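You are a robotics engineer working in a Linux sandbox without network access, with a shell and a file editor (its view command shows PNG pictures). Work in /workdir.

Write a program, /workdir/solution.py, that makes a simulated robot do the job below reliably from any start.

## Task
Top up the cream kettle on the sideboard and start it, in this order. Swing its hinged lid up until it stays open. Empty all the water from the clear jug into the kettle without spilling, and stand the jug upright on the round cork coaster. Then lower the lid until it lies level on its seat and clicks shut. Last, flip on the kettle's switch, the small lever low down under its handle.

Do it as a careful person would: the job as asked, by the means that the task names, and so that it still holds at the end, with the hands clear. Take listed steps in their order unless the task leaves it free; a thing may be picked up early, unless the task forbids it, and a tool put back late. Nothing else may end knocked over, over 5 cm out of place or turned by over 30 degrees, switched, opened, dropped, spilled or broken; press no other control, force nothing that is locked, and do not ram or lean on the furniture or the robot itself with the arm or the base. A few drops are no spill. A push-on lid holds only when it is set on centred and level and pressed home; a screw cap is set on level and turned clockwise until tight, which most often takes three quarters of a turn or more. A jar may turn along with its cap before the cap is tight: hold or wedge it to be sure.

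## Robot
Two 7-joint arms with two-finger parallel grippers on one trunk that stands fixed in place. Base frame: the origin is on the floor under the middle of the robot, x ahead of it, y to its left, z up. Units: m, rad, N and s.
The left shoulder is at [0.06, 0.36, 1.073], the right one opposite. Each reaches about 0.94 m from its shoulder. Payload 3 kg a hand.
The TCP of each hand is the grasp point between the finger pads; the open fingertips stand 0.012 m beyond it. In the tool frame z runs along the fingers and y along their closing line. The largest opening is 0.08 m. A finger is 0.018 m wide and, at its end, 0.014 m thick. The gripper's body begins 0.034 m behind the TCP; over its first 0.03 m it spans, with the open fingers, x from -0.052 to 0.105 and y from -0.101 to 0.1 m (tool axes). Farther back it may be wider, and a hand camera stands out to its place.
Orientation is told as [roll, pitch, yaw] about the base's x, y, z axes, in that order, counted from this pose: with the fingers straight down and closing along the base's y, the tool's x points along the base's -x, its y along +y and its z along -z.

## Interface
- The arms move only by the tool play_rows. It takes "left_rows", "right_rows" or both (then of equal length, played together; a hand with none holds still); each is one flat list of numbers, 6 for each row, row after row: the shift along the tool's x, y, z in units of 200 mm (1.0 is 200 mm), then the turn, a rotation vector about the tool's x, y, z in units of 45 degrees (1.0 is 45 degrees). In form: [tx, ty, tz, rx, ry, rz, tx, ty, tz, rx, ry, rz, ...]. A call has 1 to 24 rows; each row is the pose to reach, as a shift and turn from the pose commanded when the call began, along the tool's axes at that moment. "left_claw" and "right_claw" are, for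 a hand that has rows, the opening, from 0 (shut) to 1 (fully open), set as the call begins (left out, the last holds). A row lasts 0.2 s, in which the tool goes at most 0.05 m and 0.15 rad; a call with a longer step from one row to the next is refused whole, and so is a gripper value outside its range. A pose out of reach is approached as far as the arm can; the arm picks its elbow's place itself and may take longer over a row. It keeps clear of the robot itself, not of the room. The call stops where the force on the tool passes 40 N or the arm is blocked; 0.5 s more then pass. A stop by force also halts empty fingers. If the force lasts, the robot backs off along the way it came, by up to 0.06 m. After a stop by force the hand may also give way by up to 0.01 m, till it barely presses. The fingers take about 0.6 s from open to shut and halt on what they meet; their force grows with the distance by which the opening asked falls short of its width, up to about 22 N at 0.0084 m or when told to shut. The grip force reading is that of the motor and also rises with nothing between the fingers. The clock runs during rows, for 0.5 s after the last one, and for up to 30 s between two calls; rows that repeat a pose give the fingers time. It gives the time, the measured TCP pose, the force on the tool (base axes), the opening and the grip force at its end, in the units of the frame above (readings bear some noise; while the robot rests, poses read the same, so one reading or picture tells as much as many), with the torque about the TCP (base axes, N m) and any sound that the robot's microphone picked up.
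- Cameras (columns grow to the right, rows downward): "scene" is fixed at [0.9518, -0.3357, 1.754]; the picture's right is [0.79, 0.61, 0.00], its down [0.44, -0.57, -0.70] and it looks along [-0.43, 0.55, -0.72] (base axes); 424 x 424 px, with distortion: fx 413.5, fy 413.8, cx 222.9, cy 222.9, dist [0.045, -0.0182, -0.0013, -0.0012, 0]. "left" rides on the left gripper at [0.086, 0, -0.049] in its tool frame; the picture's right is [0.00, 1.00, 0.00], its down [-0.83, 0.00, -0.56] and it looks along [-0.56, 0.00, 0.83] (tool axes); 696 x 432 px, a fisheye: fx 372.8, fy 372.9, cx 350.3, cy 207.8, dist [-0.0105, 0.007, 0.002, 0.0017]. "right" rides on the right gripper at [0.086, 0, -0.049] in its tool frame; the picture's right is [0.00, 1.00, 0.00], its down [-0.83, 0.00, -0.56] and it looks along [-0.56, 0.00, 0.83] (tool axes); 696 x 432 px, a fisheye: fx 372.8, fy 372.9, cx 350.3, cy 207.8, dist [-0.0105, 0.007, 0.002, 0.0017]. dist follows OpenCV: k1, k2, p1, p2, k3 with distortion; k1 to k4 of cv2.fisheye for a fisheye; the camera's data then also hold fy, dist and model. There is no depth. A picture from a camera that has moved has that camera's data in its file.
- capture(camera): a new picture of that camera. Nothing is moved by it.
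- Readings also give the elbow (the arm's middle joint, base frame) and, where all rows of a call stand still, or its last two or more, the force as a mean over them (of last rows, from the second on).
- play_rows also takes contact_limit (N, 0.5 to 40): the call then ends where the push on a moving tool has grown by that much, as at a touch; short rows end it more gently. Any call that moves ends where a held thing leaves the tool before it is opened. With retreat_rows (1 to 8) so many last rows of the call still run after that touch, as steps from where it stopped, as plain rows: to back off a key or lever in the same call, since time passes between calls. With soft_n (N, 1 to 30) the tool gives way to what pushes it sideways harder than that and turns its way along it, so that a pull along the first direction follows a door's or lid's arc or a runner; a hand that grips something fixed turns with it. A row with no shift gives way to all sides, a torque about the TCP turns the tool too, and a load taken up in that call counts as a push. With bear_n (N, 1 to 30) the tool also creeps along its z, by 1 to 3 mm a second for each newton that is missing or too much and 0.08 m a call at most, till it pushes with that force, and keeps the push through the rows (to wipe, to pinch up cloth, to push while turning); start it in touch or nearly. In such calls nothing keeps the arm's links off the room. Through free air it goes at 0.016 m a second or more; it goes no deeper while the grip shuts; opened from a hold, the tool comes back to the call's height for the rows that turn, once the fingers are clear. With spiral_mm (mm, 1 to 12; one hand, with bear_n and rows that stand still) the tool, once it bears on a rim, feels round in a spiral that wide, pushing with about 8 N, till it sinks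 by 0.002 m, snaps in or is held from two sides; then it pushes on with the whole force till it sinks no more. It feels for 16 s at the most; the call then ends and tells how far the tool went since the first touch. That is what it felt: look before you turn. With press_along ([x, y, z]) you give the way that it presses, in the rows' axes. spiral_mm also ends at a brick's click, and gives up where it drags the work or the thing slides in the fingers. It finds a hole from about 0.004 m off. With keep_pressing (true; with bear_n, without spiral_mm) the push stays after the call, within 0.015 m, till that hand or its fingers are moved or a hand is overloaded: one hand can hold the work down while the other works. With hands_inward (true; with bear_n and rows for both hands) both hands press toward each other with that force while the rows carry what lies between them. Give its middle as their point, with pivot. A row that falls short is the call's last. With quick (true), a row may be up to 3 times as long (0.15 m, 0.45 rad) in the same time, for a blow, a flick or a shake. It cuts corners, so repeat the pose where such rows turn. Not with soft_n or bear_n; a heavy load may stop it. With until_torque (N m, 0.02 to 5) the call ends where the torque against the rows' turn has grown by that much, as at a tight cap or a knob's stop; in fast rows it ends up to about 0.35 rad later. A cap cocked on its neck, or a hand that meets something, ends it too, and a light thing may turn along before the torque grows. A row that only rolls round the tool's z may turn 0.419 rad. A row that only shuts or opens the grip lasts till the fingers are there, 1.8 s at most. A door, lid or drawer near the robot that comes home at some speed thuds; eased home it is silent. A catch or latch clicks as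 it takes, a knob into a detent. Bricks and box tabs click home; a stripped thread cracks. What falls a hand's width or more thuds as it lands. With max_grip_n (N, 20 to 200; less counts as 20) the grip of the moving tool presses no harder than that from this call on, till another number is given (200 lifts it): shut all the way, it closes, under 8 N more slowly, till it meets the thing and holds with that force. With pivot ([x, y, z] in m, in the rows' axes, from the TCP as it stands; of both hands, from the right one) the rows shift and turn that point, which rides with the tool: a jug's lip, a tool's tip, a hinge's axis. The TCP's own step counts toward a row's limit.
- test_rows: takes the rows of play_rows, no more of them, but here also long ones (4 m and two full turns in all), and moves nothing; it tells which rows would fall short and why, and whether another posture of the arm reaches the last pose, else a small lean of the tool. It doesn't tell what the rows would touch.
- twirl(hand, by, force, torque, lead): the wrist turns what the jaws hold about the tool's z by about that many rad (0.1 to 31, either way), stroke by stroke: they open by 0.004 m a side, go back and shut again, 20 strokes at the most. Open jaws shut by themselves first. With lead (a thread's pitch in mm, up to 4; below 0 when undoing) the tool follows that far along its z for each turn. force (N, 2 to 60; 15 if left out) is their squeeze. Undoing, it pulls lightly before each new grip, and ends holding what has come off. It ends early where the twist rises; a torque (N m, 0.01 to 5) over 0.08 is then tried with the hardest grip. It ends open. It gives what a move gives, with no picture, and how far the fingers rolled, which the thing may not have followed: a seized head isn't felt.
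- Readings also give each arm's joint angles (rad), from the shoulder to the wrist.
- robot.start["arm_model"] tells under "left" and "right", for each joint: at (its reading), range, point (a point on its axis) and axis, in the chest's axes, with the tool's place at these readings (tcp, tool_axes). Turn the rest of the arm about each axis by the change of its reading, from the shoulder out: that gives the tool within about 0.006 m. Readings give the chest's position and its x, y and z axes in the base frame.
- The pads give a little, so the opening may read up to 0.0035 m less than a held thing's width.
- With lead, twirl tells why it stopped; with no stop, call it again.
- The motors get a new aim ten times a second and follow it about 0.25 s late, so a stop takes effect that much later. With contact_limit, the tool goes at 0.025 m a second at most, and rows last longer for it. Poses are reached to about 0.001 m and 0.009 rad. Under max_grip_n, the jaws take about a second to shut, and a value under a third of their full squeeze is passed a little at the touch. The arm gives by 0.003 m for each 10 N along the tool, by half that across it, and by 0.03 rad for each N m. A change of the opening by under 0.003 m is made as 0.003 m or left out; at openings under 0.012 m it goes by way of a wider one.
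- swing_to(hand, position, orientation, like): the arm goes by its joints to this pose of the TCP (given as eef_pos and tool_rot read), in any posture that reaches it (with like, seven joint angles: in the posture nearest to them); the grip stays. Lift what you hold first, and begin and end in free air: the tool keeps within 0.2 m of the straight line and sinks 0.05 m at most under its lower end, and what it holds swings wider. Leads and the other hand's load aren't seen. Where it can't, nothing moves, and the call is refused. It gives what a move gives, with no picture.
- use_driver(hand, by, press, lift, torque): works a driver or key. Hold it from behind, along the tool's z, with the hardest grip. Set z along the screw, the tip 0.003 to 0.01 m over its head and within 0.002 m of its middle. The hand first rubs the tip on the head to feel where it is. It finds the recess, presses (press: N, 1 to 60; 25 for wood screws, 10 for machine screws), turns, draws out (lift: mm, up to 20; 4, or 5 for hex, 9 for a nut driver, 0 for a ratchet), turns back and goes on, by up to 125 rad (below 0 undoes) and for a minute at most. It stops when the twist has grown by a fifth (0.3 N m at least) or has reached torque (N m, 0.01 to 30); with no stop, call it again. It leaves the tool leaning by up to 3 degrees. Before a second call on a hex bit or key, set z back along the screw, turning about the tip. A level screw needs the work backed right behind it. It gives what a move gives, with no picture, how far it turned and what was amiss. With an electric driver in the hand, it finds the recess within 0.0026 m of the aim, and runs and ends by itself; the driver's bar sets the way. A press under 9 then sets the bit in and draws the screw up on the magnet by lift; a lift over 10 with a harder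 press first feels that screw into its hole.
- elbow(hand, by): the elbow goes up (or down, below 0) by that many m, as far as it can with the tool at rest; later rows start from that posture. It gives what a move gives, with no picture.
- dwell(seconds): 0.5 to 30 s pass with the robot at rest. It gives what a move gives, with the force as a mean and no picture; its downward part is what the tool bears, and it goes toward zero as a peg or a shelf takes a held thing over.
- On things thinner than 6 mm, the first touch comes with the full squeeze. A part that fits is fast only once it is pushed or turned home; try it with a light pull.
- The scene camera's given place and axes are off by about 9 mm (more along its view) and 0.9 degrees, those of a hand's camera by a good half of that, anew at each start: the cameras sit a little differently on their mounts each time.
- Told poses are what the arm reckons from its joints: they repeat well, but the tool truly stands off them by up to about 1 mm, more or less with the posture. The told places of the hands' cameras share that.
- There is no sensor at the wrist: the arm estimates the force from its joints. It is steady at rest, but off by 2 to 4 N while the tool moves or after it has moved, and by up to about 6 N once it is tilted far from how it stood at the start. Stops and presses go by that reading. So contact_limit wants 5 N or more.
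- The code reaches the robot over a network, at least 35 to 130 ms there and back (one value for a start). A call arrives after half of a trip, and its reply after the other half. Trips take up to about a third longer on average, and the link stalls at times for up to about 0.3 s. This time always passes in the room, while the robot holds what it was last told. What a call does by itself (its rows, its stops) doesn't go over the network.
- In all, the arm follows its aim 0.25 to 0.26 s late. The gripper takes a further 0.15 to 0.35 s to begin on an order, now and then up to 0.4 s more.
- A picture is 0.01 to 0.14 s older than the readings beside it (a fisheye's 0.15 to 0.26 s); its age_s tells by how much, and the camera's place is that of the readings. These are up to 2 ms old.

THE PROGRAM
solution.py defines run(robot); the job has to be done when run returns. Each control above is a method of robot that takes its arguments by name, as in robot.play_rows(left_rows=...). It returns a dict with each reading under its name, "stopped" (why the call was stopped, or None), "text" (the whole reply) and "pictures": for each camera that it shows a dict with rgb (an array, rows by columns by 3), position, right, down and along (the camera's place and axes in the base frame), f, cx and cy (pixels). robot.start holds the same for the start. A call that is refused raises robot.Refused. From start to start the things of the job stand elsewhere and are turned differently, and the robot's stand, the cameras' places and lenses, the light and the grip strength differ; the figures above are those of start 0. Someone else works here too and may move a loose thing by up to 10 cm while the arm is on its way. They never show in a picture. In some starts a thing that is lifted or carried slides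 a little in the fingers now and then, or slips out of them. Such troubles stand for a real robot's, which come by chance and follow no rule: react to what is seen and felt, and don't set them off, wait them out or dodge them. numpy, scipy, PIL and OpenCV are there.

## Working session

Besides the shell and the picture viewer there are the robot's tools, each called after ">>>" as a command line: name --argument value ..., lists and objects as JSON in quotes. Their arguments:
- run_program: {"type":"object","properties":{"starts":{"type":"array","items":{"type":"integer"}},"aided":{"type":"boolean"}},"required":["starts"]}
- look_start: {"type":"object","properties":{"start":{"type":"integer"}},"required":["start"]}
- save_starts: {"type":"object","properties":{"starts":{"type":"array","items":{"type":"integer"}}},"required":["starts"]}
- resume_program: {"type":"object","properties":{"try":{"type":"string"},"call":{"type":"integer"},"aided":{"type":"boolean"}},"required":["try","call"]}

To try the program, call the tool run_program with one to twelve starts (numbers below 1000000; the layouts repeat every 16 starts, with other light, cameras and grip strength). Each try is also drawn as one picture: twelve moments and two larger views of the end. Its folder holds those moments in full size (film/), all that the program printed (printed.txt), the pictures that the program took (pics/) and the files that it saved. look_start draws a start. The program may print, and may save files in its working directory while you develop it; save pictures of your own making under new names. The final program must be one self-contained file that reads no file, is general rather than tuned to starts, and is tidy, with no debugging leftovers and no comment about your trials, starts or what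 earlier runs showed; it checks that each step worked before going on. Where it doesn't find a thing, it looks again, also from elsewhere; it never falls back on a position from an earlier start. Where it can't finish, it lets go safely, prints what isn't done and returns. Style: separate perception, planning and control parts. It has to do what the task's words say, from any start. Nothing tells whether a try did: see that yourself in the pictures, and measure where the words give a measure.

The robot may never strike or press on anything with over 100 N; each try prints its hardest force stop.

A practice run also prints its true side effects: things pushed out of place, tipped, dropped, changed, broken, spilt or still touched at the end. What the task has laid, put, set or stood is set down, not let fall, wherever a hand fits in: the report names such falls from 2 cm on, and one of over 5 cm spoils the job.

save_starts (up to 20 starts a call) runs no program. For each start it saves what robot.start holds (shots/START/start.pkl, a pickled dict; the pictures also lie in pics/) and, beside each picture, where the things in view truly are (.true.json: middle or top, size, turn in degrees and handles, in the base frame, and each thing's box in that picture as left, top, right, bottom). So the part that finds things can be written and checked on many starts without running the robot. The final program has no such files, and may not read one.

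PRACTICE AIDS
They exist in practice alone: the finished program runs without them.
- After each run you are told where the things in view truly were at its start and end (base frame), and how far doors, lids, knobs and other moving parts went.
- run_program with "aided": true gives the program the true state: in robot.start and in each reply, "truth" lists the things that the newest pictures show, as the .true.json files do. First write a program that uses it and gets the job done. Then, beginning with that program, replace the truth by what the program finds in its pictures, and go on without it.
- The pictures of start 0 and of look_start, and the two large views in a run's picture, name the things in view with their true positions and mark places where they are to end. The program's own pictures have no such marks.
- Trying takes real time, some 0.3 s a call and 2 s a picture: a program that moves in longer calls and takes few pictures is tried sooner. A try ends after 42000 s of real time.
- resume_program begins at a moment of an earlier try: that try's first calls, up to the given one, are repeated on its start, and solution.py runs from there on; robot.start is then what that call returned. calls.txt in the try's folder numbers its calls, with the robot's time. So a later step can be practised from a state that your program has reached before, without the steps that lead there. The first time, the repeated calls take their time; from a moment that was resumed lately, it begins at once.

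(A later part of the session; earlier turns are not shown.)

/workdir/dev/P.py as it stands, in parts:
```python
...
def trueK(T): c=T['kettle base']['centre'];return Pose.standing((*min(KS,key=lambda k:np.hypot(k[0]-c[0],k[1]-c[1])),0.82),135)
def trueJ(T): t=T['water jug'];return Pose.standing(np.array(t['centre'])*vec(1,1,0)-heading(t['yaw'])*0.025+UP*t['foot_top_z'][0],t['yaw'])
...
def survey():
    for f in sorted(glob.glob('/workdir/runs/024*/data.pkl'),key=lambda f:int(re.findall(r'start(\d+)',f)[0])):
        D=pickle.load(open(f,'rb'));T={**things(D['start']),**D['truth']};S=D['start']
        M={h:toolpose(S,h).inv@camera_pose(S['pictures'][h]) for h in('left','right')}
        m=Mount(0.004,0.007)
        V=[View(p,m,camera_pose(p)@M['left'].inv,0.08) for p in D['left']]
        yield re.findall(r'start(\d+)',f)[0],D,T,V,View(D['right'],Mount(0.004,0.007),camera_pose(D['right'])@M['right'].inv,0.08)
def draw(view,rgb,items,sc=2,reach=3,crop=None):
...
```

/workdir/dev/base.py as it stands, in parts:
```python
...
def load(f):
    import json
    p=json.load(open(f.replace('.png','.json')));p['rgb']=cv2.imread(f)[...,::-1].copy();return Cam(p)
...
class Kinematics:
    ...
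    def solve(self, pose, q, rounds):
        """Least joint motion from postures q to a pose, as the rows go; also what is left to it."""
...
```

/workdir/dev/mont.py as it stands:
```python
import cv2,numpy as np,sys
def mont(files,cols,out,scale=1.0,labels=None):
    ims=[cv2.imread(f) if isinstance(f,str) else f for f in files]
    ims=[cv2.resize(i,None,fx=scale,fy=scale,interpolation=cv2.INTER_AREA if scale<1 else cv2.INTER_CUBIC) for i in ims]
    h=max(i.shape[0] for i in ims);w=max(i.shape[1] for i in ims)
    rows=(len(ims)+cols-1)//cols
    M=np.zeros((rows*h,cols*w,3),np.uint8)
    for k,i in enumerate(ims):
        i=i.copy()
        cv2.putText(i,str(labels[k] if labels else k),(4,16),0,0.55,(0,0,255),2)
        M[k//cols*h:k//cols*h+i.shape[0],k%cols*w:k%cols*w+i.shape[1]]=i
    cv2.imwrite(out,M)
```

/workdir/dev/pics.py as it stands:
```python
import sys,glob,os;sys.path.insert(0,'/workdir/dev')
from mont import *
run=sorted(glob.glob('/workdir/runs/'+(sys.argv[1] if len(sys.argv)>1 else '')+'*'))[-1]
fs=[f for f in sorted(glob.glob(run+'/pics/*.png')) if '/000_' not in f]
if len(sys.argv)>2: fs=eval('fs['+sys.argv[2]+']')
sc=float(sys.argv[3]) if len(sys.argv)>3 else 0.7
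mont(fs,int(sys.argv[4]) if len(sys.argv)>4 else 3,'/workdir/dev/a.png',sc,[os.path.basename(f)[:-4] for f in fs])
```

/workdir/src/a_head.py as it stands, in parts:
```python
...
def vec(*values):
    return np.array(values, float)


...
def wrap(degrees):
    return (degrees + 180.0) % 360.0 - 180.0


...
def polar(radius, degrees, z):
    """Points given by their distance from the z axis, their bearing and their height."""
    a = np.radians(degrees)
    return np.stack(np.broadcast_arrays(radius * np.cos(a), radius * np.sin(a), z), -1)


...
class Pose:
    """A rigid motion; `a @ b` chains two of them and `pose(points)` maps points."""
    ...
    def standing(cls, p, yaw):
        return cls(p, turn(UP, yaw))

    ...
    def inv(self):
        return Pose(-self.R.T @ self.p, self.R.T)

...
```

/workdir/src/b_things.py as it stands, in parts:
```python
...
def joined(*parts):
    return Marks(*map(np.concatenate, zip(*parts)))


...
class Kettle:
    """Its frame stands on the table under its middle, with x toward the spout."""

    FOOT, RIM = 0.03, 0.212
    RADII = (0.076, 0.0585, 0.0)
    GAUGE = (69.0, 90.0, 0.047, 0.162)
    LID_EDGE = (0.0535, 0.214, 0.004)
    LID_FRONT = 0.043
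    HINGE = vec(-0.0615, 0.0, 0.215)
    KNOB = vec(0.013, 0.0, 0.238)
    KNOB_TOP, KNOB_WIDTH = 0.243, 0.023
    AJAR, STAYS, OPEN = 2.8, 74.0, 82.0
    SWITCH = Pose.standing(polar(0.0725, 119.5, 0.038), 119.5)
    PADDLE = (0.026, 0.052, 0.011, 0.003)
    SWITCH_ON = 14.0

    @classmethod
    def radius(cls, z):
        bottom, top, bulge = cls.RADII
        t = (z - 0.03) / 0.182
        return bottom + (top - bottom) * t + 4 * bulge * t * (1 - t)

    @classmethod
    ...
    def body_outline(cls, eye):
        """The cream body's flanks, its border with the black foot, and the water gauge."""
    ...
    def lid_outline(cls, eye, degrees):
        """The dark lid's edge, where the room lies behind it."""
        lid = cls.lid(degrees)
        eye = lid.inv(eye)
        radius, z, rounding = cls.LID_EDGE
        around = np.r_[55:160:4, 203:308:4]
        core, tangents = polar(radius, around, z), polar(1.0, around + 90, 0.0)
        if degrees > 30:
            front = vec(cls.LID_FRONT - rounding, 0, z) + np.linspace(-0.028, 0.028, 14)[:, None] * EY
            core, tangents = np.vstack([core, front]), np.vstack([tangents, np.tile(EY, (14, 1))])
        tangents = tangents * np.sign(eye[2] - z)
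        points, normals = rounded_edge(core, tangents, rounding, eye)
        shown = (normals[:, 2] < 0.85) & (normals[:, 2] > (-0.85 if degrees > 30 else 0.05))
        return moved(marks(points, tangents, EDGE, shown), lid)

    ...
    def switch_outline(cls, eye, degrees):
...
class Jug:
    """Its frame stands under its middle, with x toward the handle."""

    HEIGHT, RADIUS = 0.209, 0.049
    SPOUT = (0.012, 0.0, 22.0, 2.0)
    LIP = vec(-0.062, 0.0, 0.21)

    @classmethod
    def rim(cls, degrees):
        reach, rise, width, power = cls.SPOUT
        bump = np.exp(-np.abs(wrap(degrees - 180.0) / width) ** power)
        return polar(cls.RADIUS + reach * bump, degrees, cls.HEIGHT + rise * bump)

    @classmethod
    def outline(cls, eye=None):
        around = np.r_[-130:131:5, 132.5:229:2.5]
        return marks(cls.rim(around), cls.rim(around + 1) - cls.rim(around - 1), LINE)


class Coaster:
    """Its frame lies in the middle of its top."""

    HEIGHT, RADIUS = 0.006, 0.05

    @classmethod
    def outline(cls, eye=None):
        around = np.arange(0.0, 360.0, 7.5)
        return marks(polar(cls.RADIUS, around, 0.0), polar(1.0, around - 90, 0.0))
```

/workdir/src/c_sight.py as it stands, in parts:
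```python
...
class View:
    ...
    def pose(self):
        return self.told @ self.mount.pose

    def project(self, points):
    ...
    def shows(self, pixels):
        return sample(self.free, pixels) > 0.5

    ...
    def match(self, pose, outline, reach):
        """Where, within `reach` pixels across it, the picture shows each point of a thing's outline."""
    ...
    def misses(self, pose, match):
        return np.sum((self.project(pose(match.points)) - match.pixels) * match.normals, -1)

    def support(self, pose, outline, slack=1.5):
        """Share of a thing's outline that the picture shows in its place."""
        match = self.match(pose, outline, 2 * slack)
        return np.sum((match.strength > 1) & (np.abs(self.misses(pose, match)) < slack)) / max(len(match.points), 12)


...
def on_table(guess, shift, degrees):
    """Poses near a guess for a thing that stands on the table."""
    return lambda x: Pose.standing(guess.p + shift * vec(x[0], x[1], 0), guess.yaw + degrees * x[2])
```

View /workdir/dev/a.png

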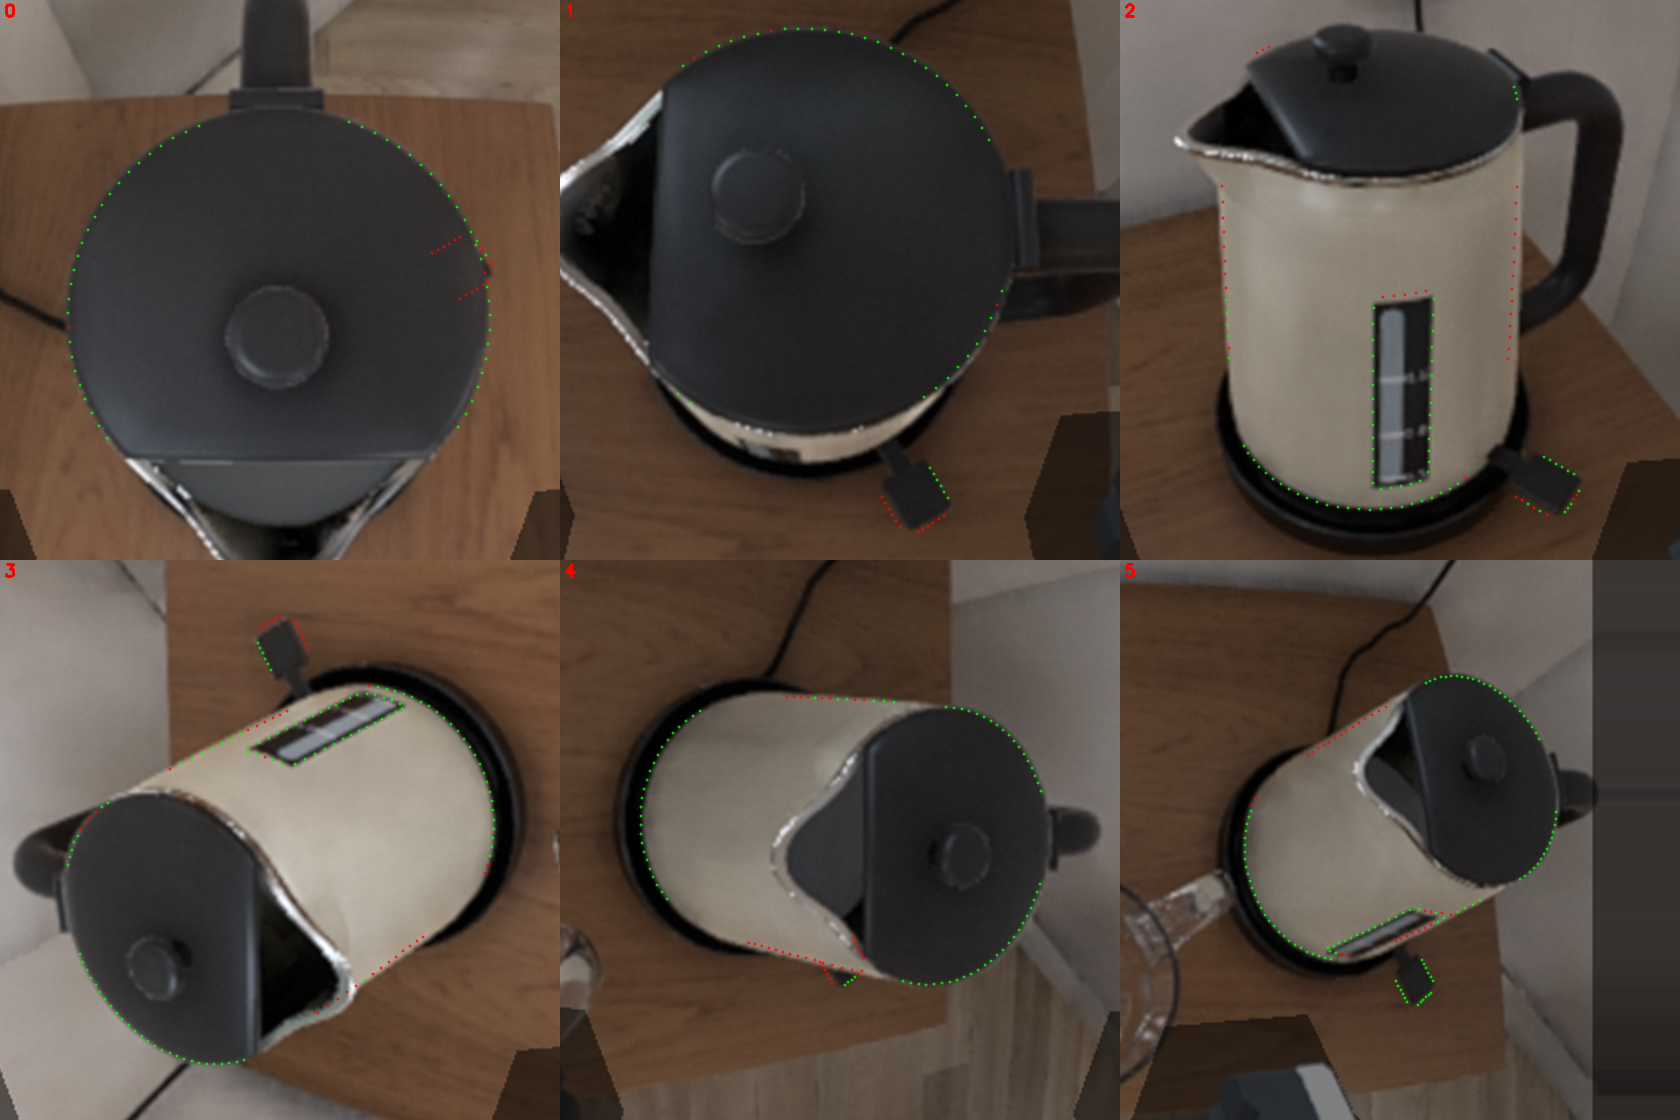

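View /workdir/dev/m_scene.png

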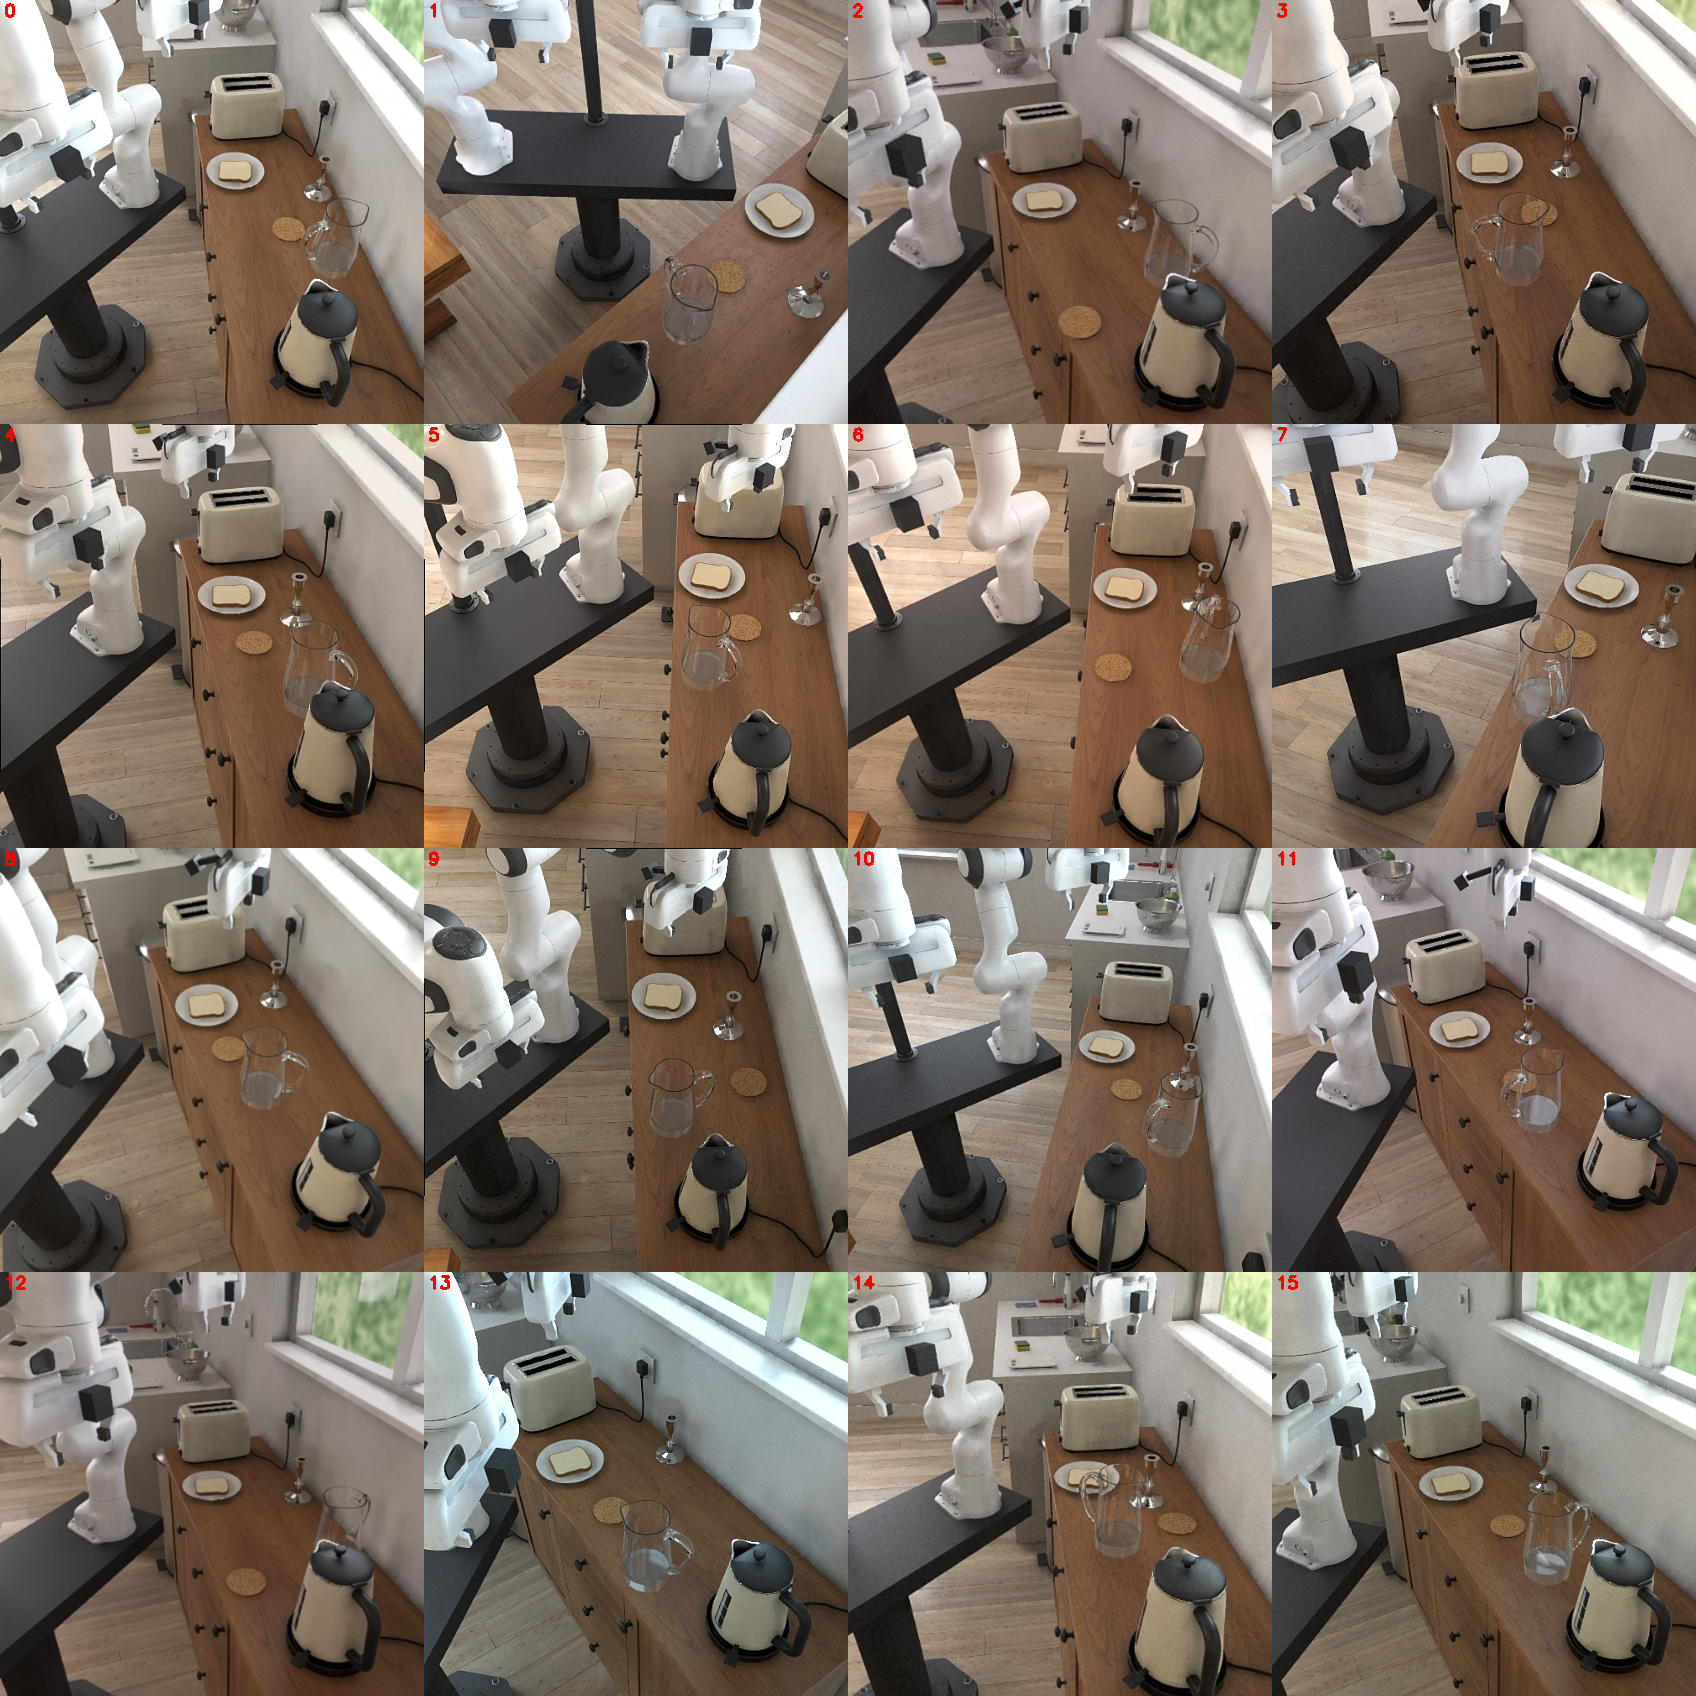

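```bash
cd /workdir/dev && cat > cal.py <<'EOF'
from P import *
import scipy.sparse as sp
S=list(survey())
def setp(v):
    Kettle.RADII=tuple(v[0:3]);Kettle.FOOT=v[3];Kettle.GAUGE=(v[4]*1e3,v[5]*1e3,v[6],v[7]);Kettle.LID_EDGE=(v[8],v[9],v[10])
    Kettle.SWITCH=Pose.standing(polar(0.0725,v[11]*1e3,v[12]),v[11]*1e3);Kettle.PADDLE=(0.028,v[13],v[14],v[15])
    Jug.HEIGHT,Jug.RADIUS=v[16],v[17];Jug.SPOUT=(v[18],v[19],v[20]*1e3,v[21]*1e2);Coaster.RADIUS=v[22]
v0=vec(0.076,0.0585,0.001,0.03,.069,.090,0.047,0.161,0.0535,0.214,0.004,.1195,0.038,0.051,0.010,0.003,0.209,0.049,0.012,0,.022,.02,0.05)
v=v0.copy()
kout=lambda eye:joined(Kettle.body_outline(eye),Kettle.lid_outline(eye,0),Kettle.switch_outline(eye,0) if eye[1]>0.04 else Kettle.lid_outline(eye,0))
def poses(T,x):
    c=T['coaster']['centre']
    return [on_table(trueK(T),0.0004,0.1)(x[6:9]),on_table(trueJ(T),0.0015,1.5)(x[9:12]),on_table(Pose((c[0],c[1],0.826)),0.001,0)(np.r_[x[12:14],0])]
X=np.zeros((len(S),14))
for k,(n,D,T,V,R) in enumerate(S):
    setp(v);fit(V[:7],kout,on_table(trueK(T),0.001,.1),3,(20,10,5,3),[V[0].mount]);X[k,:6]=V[0].mount.values
for reach in (5,4,3,3,2,2):
    Hs=[];info=[]
    for k,(n,D,T,V,R) in enumerate(S):
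        V[0].mount.set(X[k,:6]);Ps=poses(T,X[k]);items=[]
        for o,(out,vs) in enumerate(((kout,V[:6]),(Jug.outline,V[5:]),(Coaster.outline,V[5:]))):
            for w in vs:
                setp(v);m=w.match(Ps[o],out,reach);eye=Ps[o].inv(w.pose.p);L=out(eye).points;sh=w.shows(w.project(Ps[o](L)));G=[]
                for j in range(len(v)):
                    u=v.copy();u[j]+=1e-8;setp(u);L2=out(eye).points;G.append((L2-L)[sh]/1e-8 if len(L2)==len(L) else 0*L[sh])
                g=m.strength>1
                items.append((o,w,Match(*[a[g] for a in m]),np.array(G)[:,g]))
        def res(dv,x):
            V[0].mount.set(x[:6]);Ps=poses(T,x)
            return np.concatenate([w.misses(Ps[o],m._replace(points=m.points+np.tensordot(dv,G,1))) for o,w,m,G in items])
        z=np.zeros(len(v));r=res(z,X[k])
        Jv=np.array([(res(z+1e-6*e,X[k])-r)/1e-6 for e in np.eye(len(v))]).T
        Jx=np.array([(res(z,X[k]+1e-3*e)-r)/1e-3 for e in np.eye(14)]).T
        wgt=1/np.sqrt(1+(r/(reach/4))**2)/1.0
        Hs.append((r*wgt,Jv*wgt[:,None],Jx*wgt[:,None]));info.append(np.median(np.abs(r)))
    A=np.hstack([np.vstack([h[1] for h in Hs]),sp.block_diag([h[2] for h in Hs]).toarray()]);b=np.concatenate([h[0] for h in Hs])
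    pr=np.r_[np.full(len(v),1/0.002),np.ones(X.size)];cur=np.r_[v-v0,X.ravel()]
    d=np.linalg.solve(A.T@A+np.diag(pr**2),-A.T@b-pr**2*cur);v=v+d[:len(v)];X=X+d[len(v):].reshape(X.shape)
    print(reach,np.round(info,2),(v*1e3).round(1))
print(X.round(1));print(X.mean(0).round(2),X.std(0).round(2))
setp(v)
k=5;n,D,T,V,R=S[k];V[0].mount.set(X[k,:6]);Ps=poses(T,X[k])
mont([draw(w,p['rgb'],[(Ps[0],kout)],crop=560) for w,p in zip(V[1:4],D['left'][1:4])]+[draw(w,p['rgb'],[(Ps[1],Jug.outline),(Ps[2],Coaster.outline)],crop=560) for w,p in zip(V[5:],D['left'][5:])],3,'a.png')
pickle.dump({s[0]:x for s,x in zip(S,X)},open('mounts.pkl','wb'))
EOF
time python3 cal.py
```

```text
5 [1.25 1.   1.   1.25 1.   1.5  1.   1.25 1.   1.25 1.5  1.25] [ 79.2  60.3   0.6  33.   68.4  87.8  51.  161.7  55.  214.3   3.5 119.9  38.3  49.5   8.2   4.2 209.5  48.8  12.6   0.6  20.   20.2  49.6]
4 [0.25 0.25 0.25 0.25 0.25 0.25 0.25 0.5  0.25 0.25 0.5  0.25] [ 80.1  60.5   0.4  34.   68.3  87.6  51.7 161.7  55.1 214.3   3.5 119.9  38.3  49.1   7.8   4.5 209.5  48.8  12.8   0.6  19.8  20.1  49.6]
3 [0.25 0.25 0.25 0.25 0.25 0.25 0.25 0.25 0.25 0.25 0.25 0.25] [ 80.3  60.5   0.3  34.2  68.3  87.5  51.8 161.7  55.  214.2   3.7 120.   38.4  49.1   7.8   4.4 209.5  48.9  12.8   0.6  19.7  20.1  49.6]
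3 [0.25 0.25 0.25 0.25 0.25 0.25 0.25 0.25 0.25 0.25 0.25 0.25] [ 80.3  60.5   0.3  34.3  68.3  87.5  51.9 161.7  55.  214.2   3.7 120.   38.4  49.1   7.8   4.4 209.5  48.9  12.8   0.6  19.7  20.1  49.6]
2 [0.25 0.25 0.25 0.25 0.25 0.25 0.25 0.25 0.25 0.25 0.25 0.25] [ 80.3  60.4   0.4  34.3  68.3  87.5  51.9 161.6  54.8 214.1   3.9 120.   38.4  49.4   8.1   4.2 209.5  48.9  12.8   0.6  19.7  20.1  49.6]
2 [0.25 0.25 0.25 0.25 0.25 0.25 0.25 0.25 0.25 0.25 0.25 0.25] [ 80.3  60.4   0.4  34.3  68.2  87.4  51.8 161.6  54.8 214.1   3.9 120.   38.4  49.4   8.2   4.1 209.5  48.9  12.8   0.6  19.7  20.1  49.6]
[[ 0.3 -0.8 -0.8 -0.1 -0.5 -0.9 -3.   0.4  0.3 -0.8 -0.4  0.2 -1.   0.1]
 [-0.4  0.1  0.9  1.2  0.6  0.  -0.8  1.1 -0.  -0.7  0.3  0.3  0.4  0.6]
 [ 0.1  0.5 -0.6 -1.3  1.5 -0.4 -1.5  0.2 -0.   0.5  0.1 -0.3 -0.5 -0.3]
 [-0.4  0.4  3.5 -0.2 -0.8 -0.2 -0.5 -3.3  0.6  0.6 -1.2  0.   0.6  0. ]
 [ 0.5 -1.4  1.3  0.5  0.2  0.7 -0.5 -0.5 -0.6  0.3  0.2 -0.  -0.  -0.2]
 [-0.2  0.7  1.6  0.4 -0.2 -0.2  0.2  4.5  0.3  1.3  0.9 -0.5  0.3  1.6]
 [-0.5  1.   0.9 -1.2 -0.4  0.8  1.1 -2.6  0.5  1.3 -0.8 -0.1  2.   0.1]
 [ 0.   0.  -0.6  0.6  0.5 -0.4  1.4  3.2  0.5  1.2  0.7  0.2  0.7  0.8]
 [ 0.5  0.3 -0.4  0.1  0.5 -1.2 -0.9  3.1  0.1  0.5  0.6  0.2 -0.3  0.9]
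 [-0.4  0.3  1.3 -0.3 -0.3  1.3 -0.8  3.7 -0.3  0.   1.  -0.5 -0.5  2.1]
 [ 0.9  0.7  1.3 -0.1  1.8 -0.2 -0.2 -3.5  0.1 -0.8 -1.1  0.2  0.3 -1.2]
 [ 0.5 -0.4  0.9 -1.2  1.1 -0.6 -3.2 -1.  -1.5  0.3  0.4  0.2 -1.2  1.1]]
[ 0.06  0.12  0.77 -0.13  0.34 -0.11 -0.73  0.46 -0.01  0.3   0.06 -0.    0.05  0.46] [0.45 0.66 1.16 0.75 0.78 0.69 1.33 2.63 0.56 0.72 0.73 0.27 0.83 0.88]
real	0m21.156s
user	0m20.708s
sys	0m0.899s
```

View /workdir/dev/a.png

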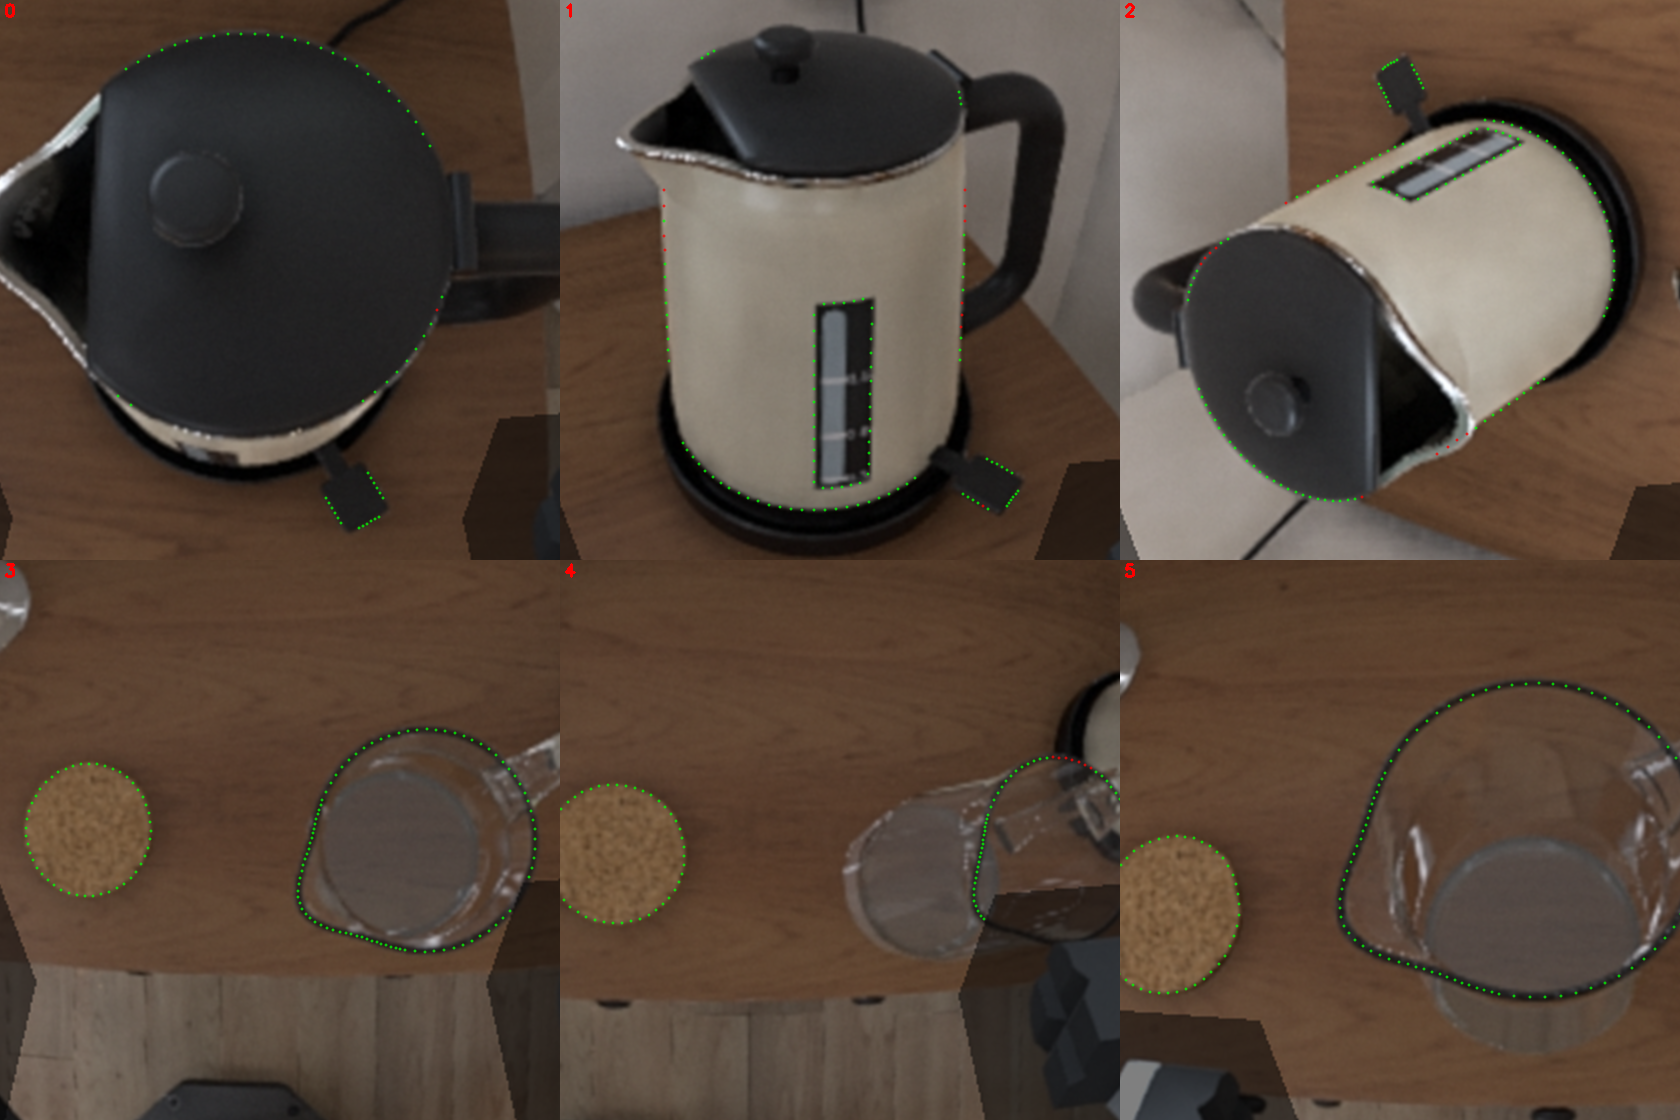

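```bash
cd /workdir && python3 - <<'EOF'
s=open('src/b_things.py').read()
s=s.replace("FOOT, RIM = 0.03, 0.212","FOOT, RIM = 0.0343, 0.212").replace("RADII = (0.076, 0.0585, 0.0)","FOOT_RADIUS, RIM_RADIUS = 0.08, 0.0609")
s=s.replace("(69.0, 90.0, 0.047, 0.162)","(68.2, 87.4, 0.0518, 0.1616)").replace("(0.0535, 0.214, 0.004)","(0.0548, 0.2141, 0.0039)")
s=s.replace("polar(0.0725, 119.5, 0.038), 119.5","polar(0.0725, 120.0, 0.0384), 120.0").replace("(0.026, 0.052, 0.011, 0.003)","(0.028, 0.0494, 0.0082, 0.0041)")
s=s.replace("""        bottom, top, bulge = cls.RADII
        t = (z - 0.03) / 0.182
        return bottom + (top - bottom) * t + 4 * bulge * t * (1 - t)
""","""        return np.interp(z, [cls.FOOT, cls.RIM], [cls.FOOT_RADIUS, cls.RIM_RADIUS])
""")
s=s.replace("np.r_[55:160:4, 203:308:4]","np.r_[58:160:4, 202:303:4]")
s=s.replace("HEIGHT, RADIUS = 0.209, 0.049","HEIGHT, RADIUS = 0.2095, 0.0489").replace("SPOUT = (0.012, 0.0, 22.0, 2.0)","SPOUT_REACH, SPOUT_DEGREES = 0.0128, 19.7")
s=s.replace("""        reach, rise, width, power = cls.SPOUT
        bump = np.exp(-np.abs(wrap(degrees - 180.0) / width) ** power)
        return polar(cls.RADIUS + reach * bump, degrees, cls.HEIGHT + rise * bump)
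""","""        spout = cls.SPOUT_REACH * np.exp(-(wrap(degrees - 180.0) / cls.SPOUT_DEGREES) ** 2)
        return polar(cls.RADIUS + spout, degrees, cls.HEIGHT)
""").replace("0.006, 0.05","0.006, 0.0496")
open('src/b_things.py','w').write(s)
EOF
cd dev; cat >> P.py <<'EOF'
import json
def loadpic(f):
    p=json.load(open(f.replace('.png','.json')));p['rgb']=cv2.imread(f)[...,::-1].copy();return p
EOF
cat > t7.py <<'EOF'
from P import *
out=lambda eye:joined(Kettle.body_outline(eye),Kettle.lid_outline(eye,0),Kettle.switch_outline(eye,0))
ims=[]
for n,D,T,V,R in survey():
    K=trueK(T);t=time.time()
    F=fit([V[i] for i in (0,1,2,3,4)],out,on_table(K,0.02,10),3,(20,10,5,3),[V[0].mount])
    G=fit([R],out,lambda x:F.pose,0,(20,10,5,3),[R.mount])
    print(n,K.inv(F.pose.p)*1e3,round(F.pose.yaw,1),F.support.round(2),V[0].mount.values.round(1),G.support,R.mount.values.round(1))
    if n in('7','13'): ims.append(draw(R,D['right']['rgb'],[(F.pose,out),(trueJ(T),Jug.outline)],sc=2))
mont(ims,1,'a.png')
EOF
python3 t7.py; ls ../runs ../runs/023_start1/pics ../runs/022_start10/pics | tr '\n' ' '
```

```text
0 [1.054 0.789 0.   ] 134.9 [0.76 0.98 0.92 0.95 0.86] [ 0.3 -0.8 -0.8 -0.1 -0.7 -0.3] [0.902] [ 0.2 -0.5 -1.3  0.2  0.4  0.3]
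1 [ 0.553 -0.108  0.   ] 135.1 [0.8  1.   0.92 0.95 0.86] [-0.4  0.2  0.9  1.3  0.6 -0.1] [0.893] [ 0.3  0.2  0.2 -0.2 -0.1  0.2]
2 [0.544 0.388 0.   ] 134.9 [0.76 1.   0.89 0.95 0.88] [ 0.   0.6 -0.6 -1.1  1.6  0. ] [0.901] [-0.8  0.9 -1.5 -0.6  0.4  1. ]
4 [-0.978  1.116  0.   ] 135.1 [0.71 0.92 0.89 0.95 0.87] [-0.4  0.3  3.3 -0.3 -0.8 -0.1] [0.902] [ 1.4  0.3  0.5  0.7 -0.1 -0.2]
5 [0.019 0.278 0.   ] 134.7 [0.81 0.96 0.85 0.95 0.84] [ 0.5 -1.4  1.3  0.6  0.3  1. ] [0.893] [ 0.1  1.   2.3 -0.4  0.   0.1]
7 [ 1.38  -1.338  0.   ] 135.2 [0.8  1.   0.92 0.95 0.87] [-0.2  0.8  1.6  0.5 -0.3 -0.2] [0.91] [ 0.1 -0.5  0.9  0.5  0.5  0.1]
8 [-1.207  0.533  0.   ] 135.2 [0.81 1.   0.93 0.97 0.88] [-0.5  1.3  0.8 -0.8 -0.4  0.5] [0.918] [ 1.   0.6 -1.8 -0.3  0.3 -2.1]
9 [ 0.607 -1.368  0.   ] 135.0 [0.77 1.   0.9  0.95 0.87] [ 0.   0.  -0.6  0.6  0.5 -0.1] [0.934] [ 2.1 -0.1  1.8  0.8  0.3  0.5]
12 [ 1.277 -0.56   0.   ] 135.0 [0.79 1.   0.93 0.94 0.87] [ 0.6  0.3 -0.3  0.1  0.3 -1. ] [0.861] [ 0.2 -0.5  0.8  0.7  0.1  0.2]
13 [ 1.305 -0.91   0.   ] 135.2 [0.74 0.98 0.9  0.96 0.85] [-0.5  0.4  1.2 -0.  -0.2  0.9] [0.884] [ 0.3  1.2 -0.1 -0.6 -0.   0.6]
14 [-1.042  1.13   0.   ] 134.9 [0.77 1.   0.87 0.97 0.86] [1.1 0.8 1.3 0.  1.4 0.1] [0.934] [ 0.3  0.7  1.6 -1.1  0.1 -0.2]
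15 [0.56  1.344 0.   ] 134.8 [0.77 1.   0.89 0.95 0.84] [ 0.6 -0.3  0.8 -1.   0.9 -1. ] [0.902] [ 0.1  0.  -2.2 -0.8  0.3  0.3]
../runs: 002_start0 003_start0 004_start1 005_start0 006_start0 007_start0 008_start0 009_start0 010_start3 011_start0 012_start0 013_start0 014_start0 015_start0 016_start0 016_start1 016_start8 017_start6 018_start6 019_start6 020_start10 020_start6 021_start10 022_start10 023_start1 023_start3 024_start0 024_start1 024_start12 024_start13 024_start14 024_start15 024_start2 024_start4 024_start5 024_start7 024_start8 024_start9  ../runs/022_start10/pics: 000_left.json 000_left.png 000_right.json 000_right.png 000_scene.json 000_scene.png 024_right.json 024_right.png 028_left.json 028_left.png 030_left.json 030_left.png 049_right.json 049_right.png 053_left.json 053_left.png 055_left.json 055_left.png 073_right.json 073_right.png 077_left.json 077_left.png 079_left.json 079_left.png  ../runs/023_start1/pics: 000_left.json 000_left.png 000_right.json 000_right.png 000_scene.json 000_scene.png 028_left.json 028_left.png 034_left.json 034_left.png 042_left.json 042_left.png 044_left.json 044_left.png 051_right.json 051_right.png 052_left.json 052_left.png 054_right.json 054_right.png 055_left.json 055_left.png 058_right.json 058_right.png 059_left.json 059_left.png 061_right.json 061_right.png 062_left.json 062_left.png 065_right.json 065_right.png 066_left.json 066_left.png 068_right.json 068_right.png 069_left.json 069_left.png 072_right.json 072_right.png 073_scene.json 073_scene.png 089_left.json 089_left.png 095_left.json 095_left.png 
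```

View /workdir/dev/a.png

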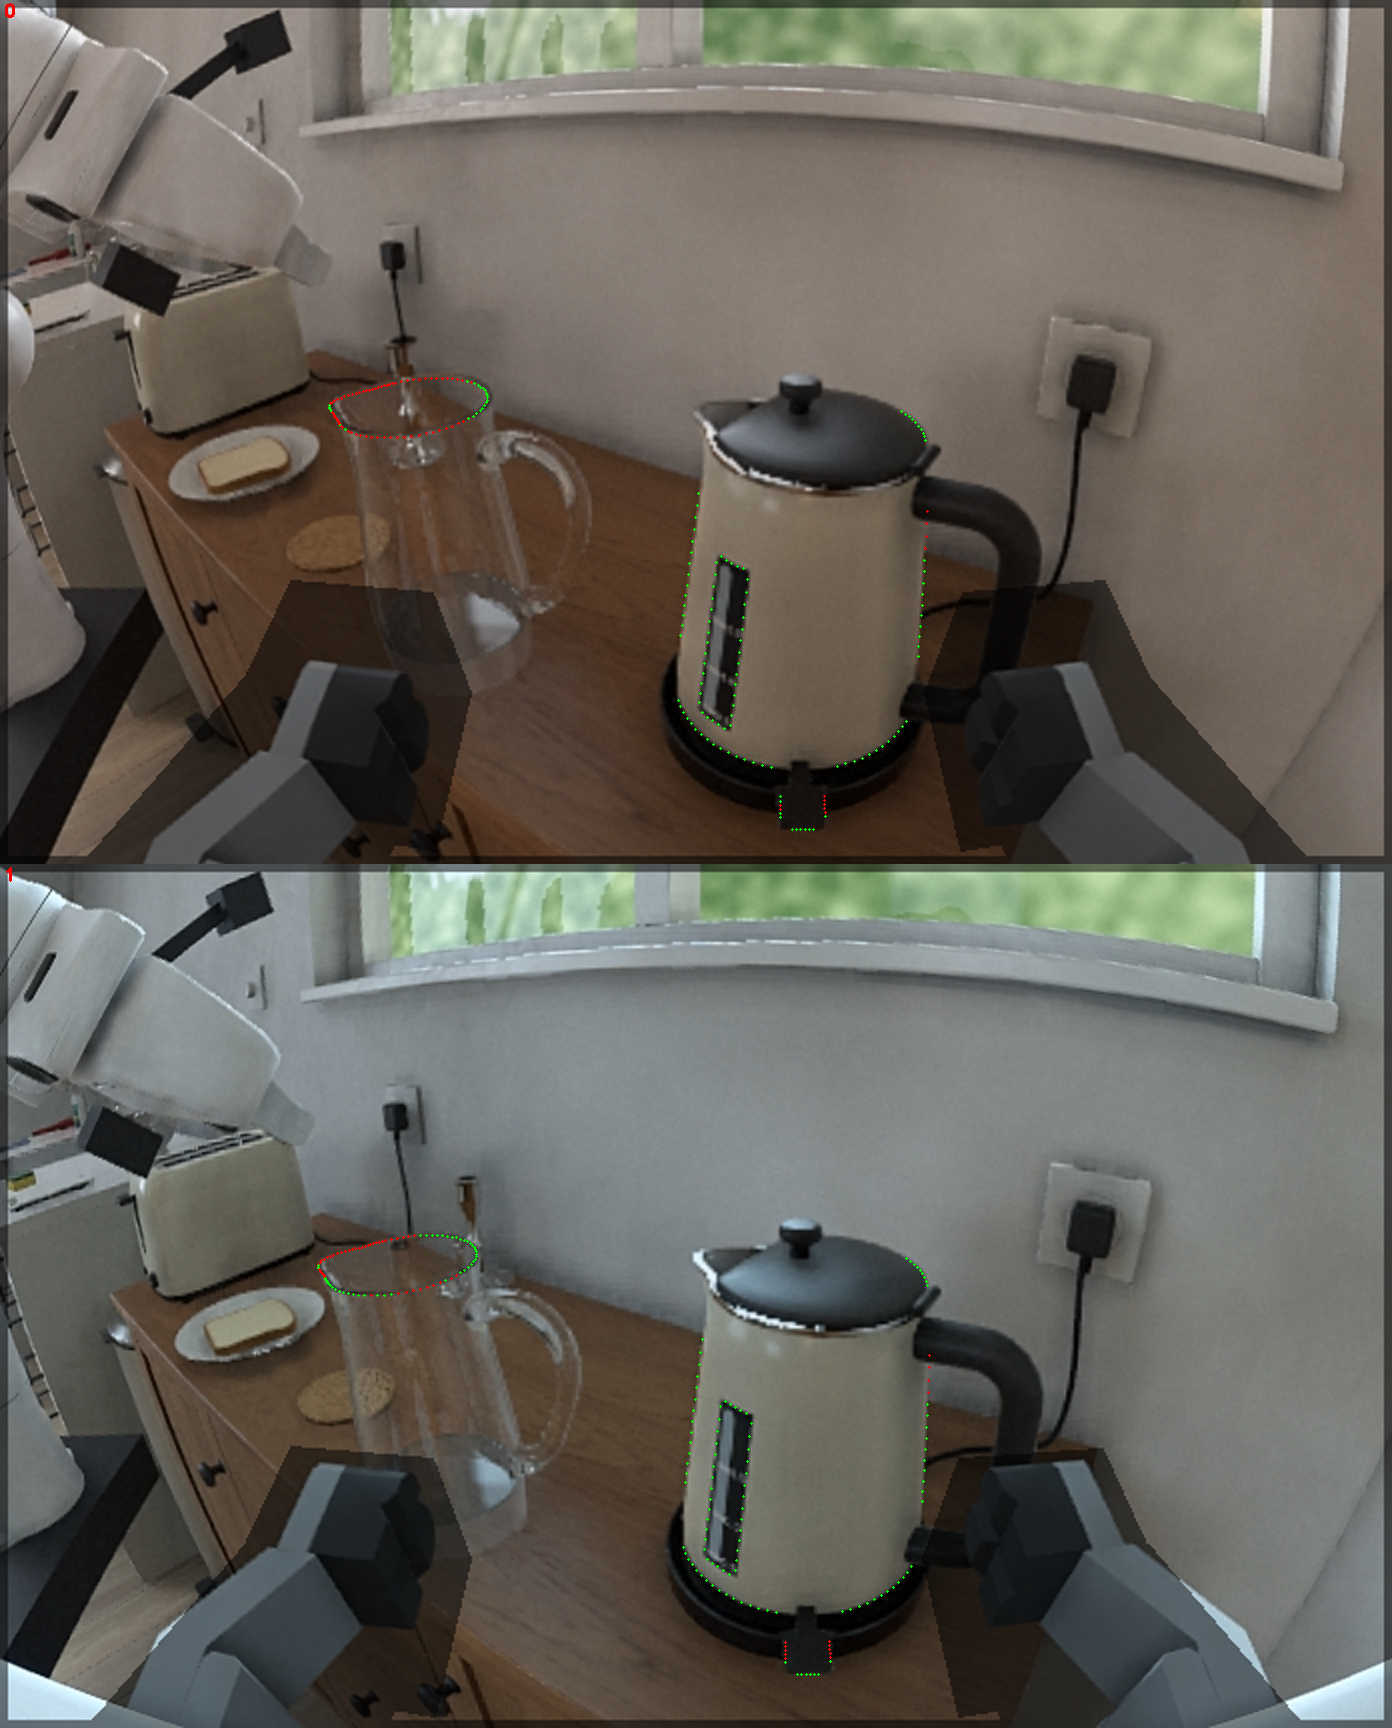

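```bash
cd /workdir && python3 dev/pics.py 023_start1 : 0.66 4 && cat runs/023_start1/printed.txt | cut -c1-220 | head -50
```

```text
pry slack 0.35 [0.1 0.3 0.1 1.6 1.1 0.5 1.7] [-0.1  0.6  0.4  1.5  1.7  0.4  1. ]
pried 5.4 [ 0.  0. -0.] [-0.9  0.5  0.8] [-0.283  0.014  0.01 ]
open slack 0.16 [ 1.3  0.7 -1.2  1.9  0.2 -0.2 -2.7] [ 0.7  1.1 -0.8  0.7 -0.1  0.9 -3.4]
top [-0.4  0.3 -1.3] 0.0232 lid 77.4 [0.882, 0.121] -45.0 0
away [ 0.1 -0.7 -0.5] 0.0402 lid 81.9 [0.882, 0.121] -45.0 0
carry slack 0.87 [ 1.1  0.6 -1.2  1.4  0.5  1.5  0.4] [ 0.9  0.4 -1.   1.5  0.4  1.5 -0.8]
carried F -0,-1,-11 w0.0048 c 254,-31,127 yaw 142.0 tilt 4 z 0.838 h 105,46,57 c 25,43,85 
down F -2,-2,-2 w0.0046 c 253,-33,108 yaw 141.0 tilt 3 z 0.819 h 105,47,57 c 24,44,84 
free F 1,-0,-0 w0.0397 c 252,-26,105 yaw 142.0 tilt 0 z 0.82 h 104,38,213 c 24,36,242 
pour slack 0.42 [ 0.9 -0.5 -0.5  2.5 -1.9  1.2 -0.9] [ 0.8  0.6 -0.6  1.4 -1.4  1.  -3. ]
gripped F -0,-2,1 w0.0162 c 253,-24,105 yaw 141.0 tilt 0 z 0.82 h 14,-1,1 c -27,71,21 
lifted F 0,-1,-14 w0.0189 c 262,-15,157 yaw 134.0 tilt 19 z 0.849 h 11,1,1 c -52,59,14 
pour F -1,-0,-13 w0.0162 c 176,-36,272 yaw 130.0 tilt 42 z 0.952 h 6,-1,5 c -46,66,15 
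pour F -0,-1,-12 w0.0144 c 158,-34,292 yaw 135.0 tilt 65 z 0.988 h 6,-0,5 c -39,72,15 
pour F -1,-0,-14 w0.0144 c 152,-32,306 yaw 141.0 tilt 75 z 1.012 h 5,-1,5 c -38,72,15 
pour F -1,-1,-12 w0.0144 c 141,-30,321 yaw 159.0 tilt 85 z 1.041 h 5,-0,4 c -37,72,14 
pour F -1,1,-11 w0.0146 c 127,-27,337 yaw -85.0 tilt 95 z 1.058 h 5,-1,5 c -36,73,14 
pour F -1,0,-10 w0.0147 c 97,-22,361 yaw -64.0 tilt 109 z 1.058 h 5,-0,5 c -35,74,14 
back F 1,-2,-10 w0.0162 c 256,-16,164 yaw 135.0 tilt 11 z 0.86 h 6,-0,4 c -46,67,15 
0.04 F -1,-1,-8 w0.0162 c 256,-16,125 yaw 135.0 tilt 11 z 0.821 h 7,-0,4 c -46,67,15 
0.02 F -2,1,-2 w0.0149 c 254,-16,113 yaw 136.0 tilt 8 z 0.815 h 6,-0,4 c -40,70,16 
0 F -6,-0,15 w0.0144 c 251,-16,105 yaw 135.0 tilt 0 z 0.82 h 7,-0,3 c -36,72,16 
   !! {'left hand out of reach, appr': "row 1 (row 1: the arm can't take that pose from this posture; short by 0.0 m and 0.052 rad"}
open F 0,-1,-2 w0.0336 c 251,-16,105 yaw 135.0 tilt 0 z 0.82 h 6,-1,3 c -38,70,16 
free F -1,-1,-2 w0.0336 c 251,-16,105 yaw 135.0 tilt 0 z 0.82 h -232,-40,107 c -276,31,120 
carry slack 0.76 [ 0.5  0.2 -0.5  1.6  0.1  1.4 -0.7] [ 0.6 -0.2 -0.6  2.  -0.1  1.3  0.8]
carried F -0,0,-9 w0.0046 c 415,60,134 yaw -136.0 tilt 3 z 0.846 h 104,46,56 c 23,43,84 
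down F 1,-2,-1 w0.0046 c 413,60,114 yaw -136.0 tilt 3 z 0.825 h 103,46,56 c 24,43,84 
free F 0,-0,-2 w0.0397 c 409,59,111 yaw -136.0 tilt 0 z 0.826 h 103,36,214 c 23,36,243 
```

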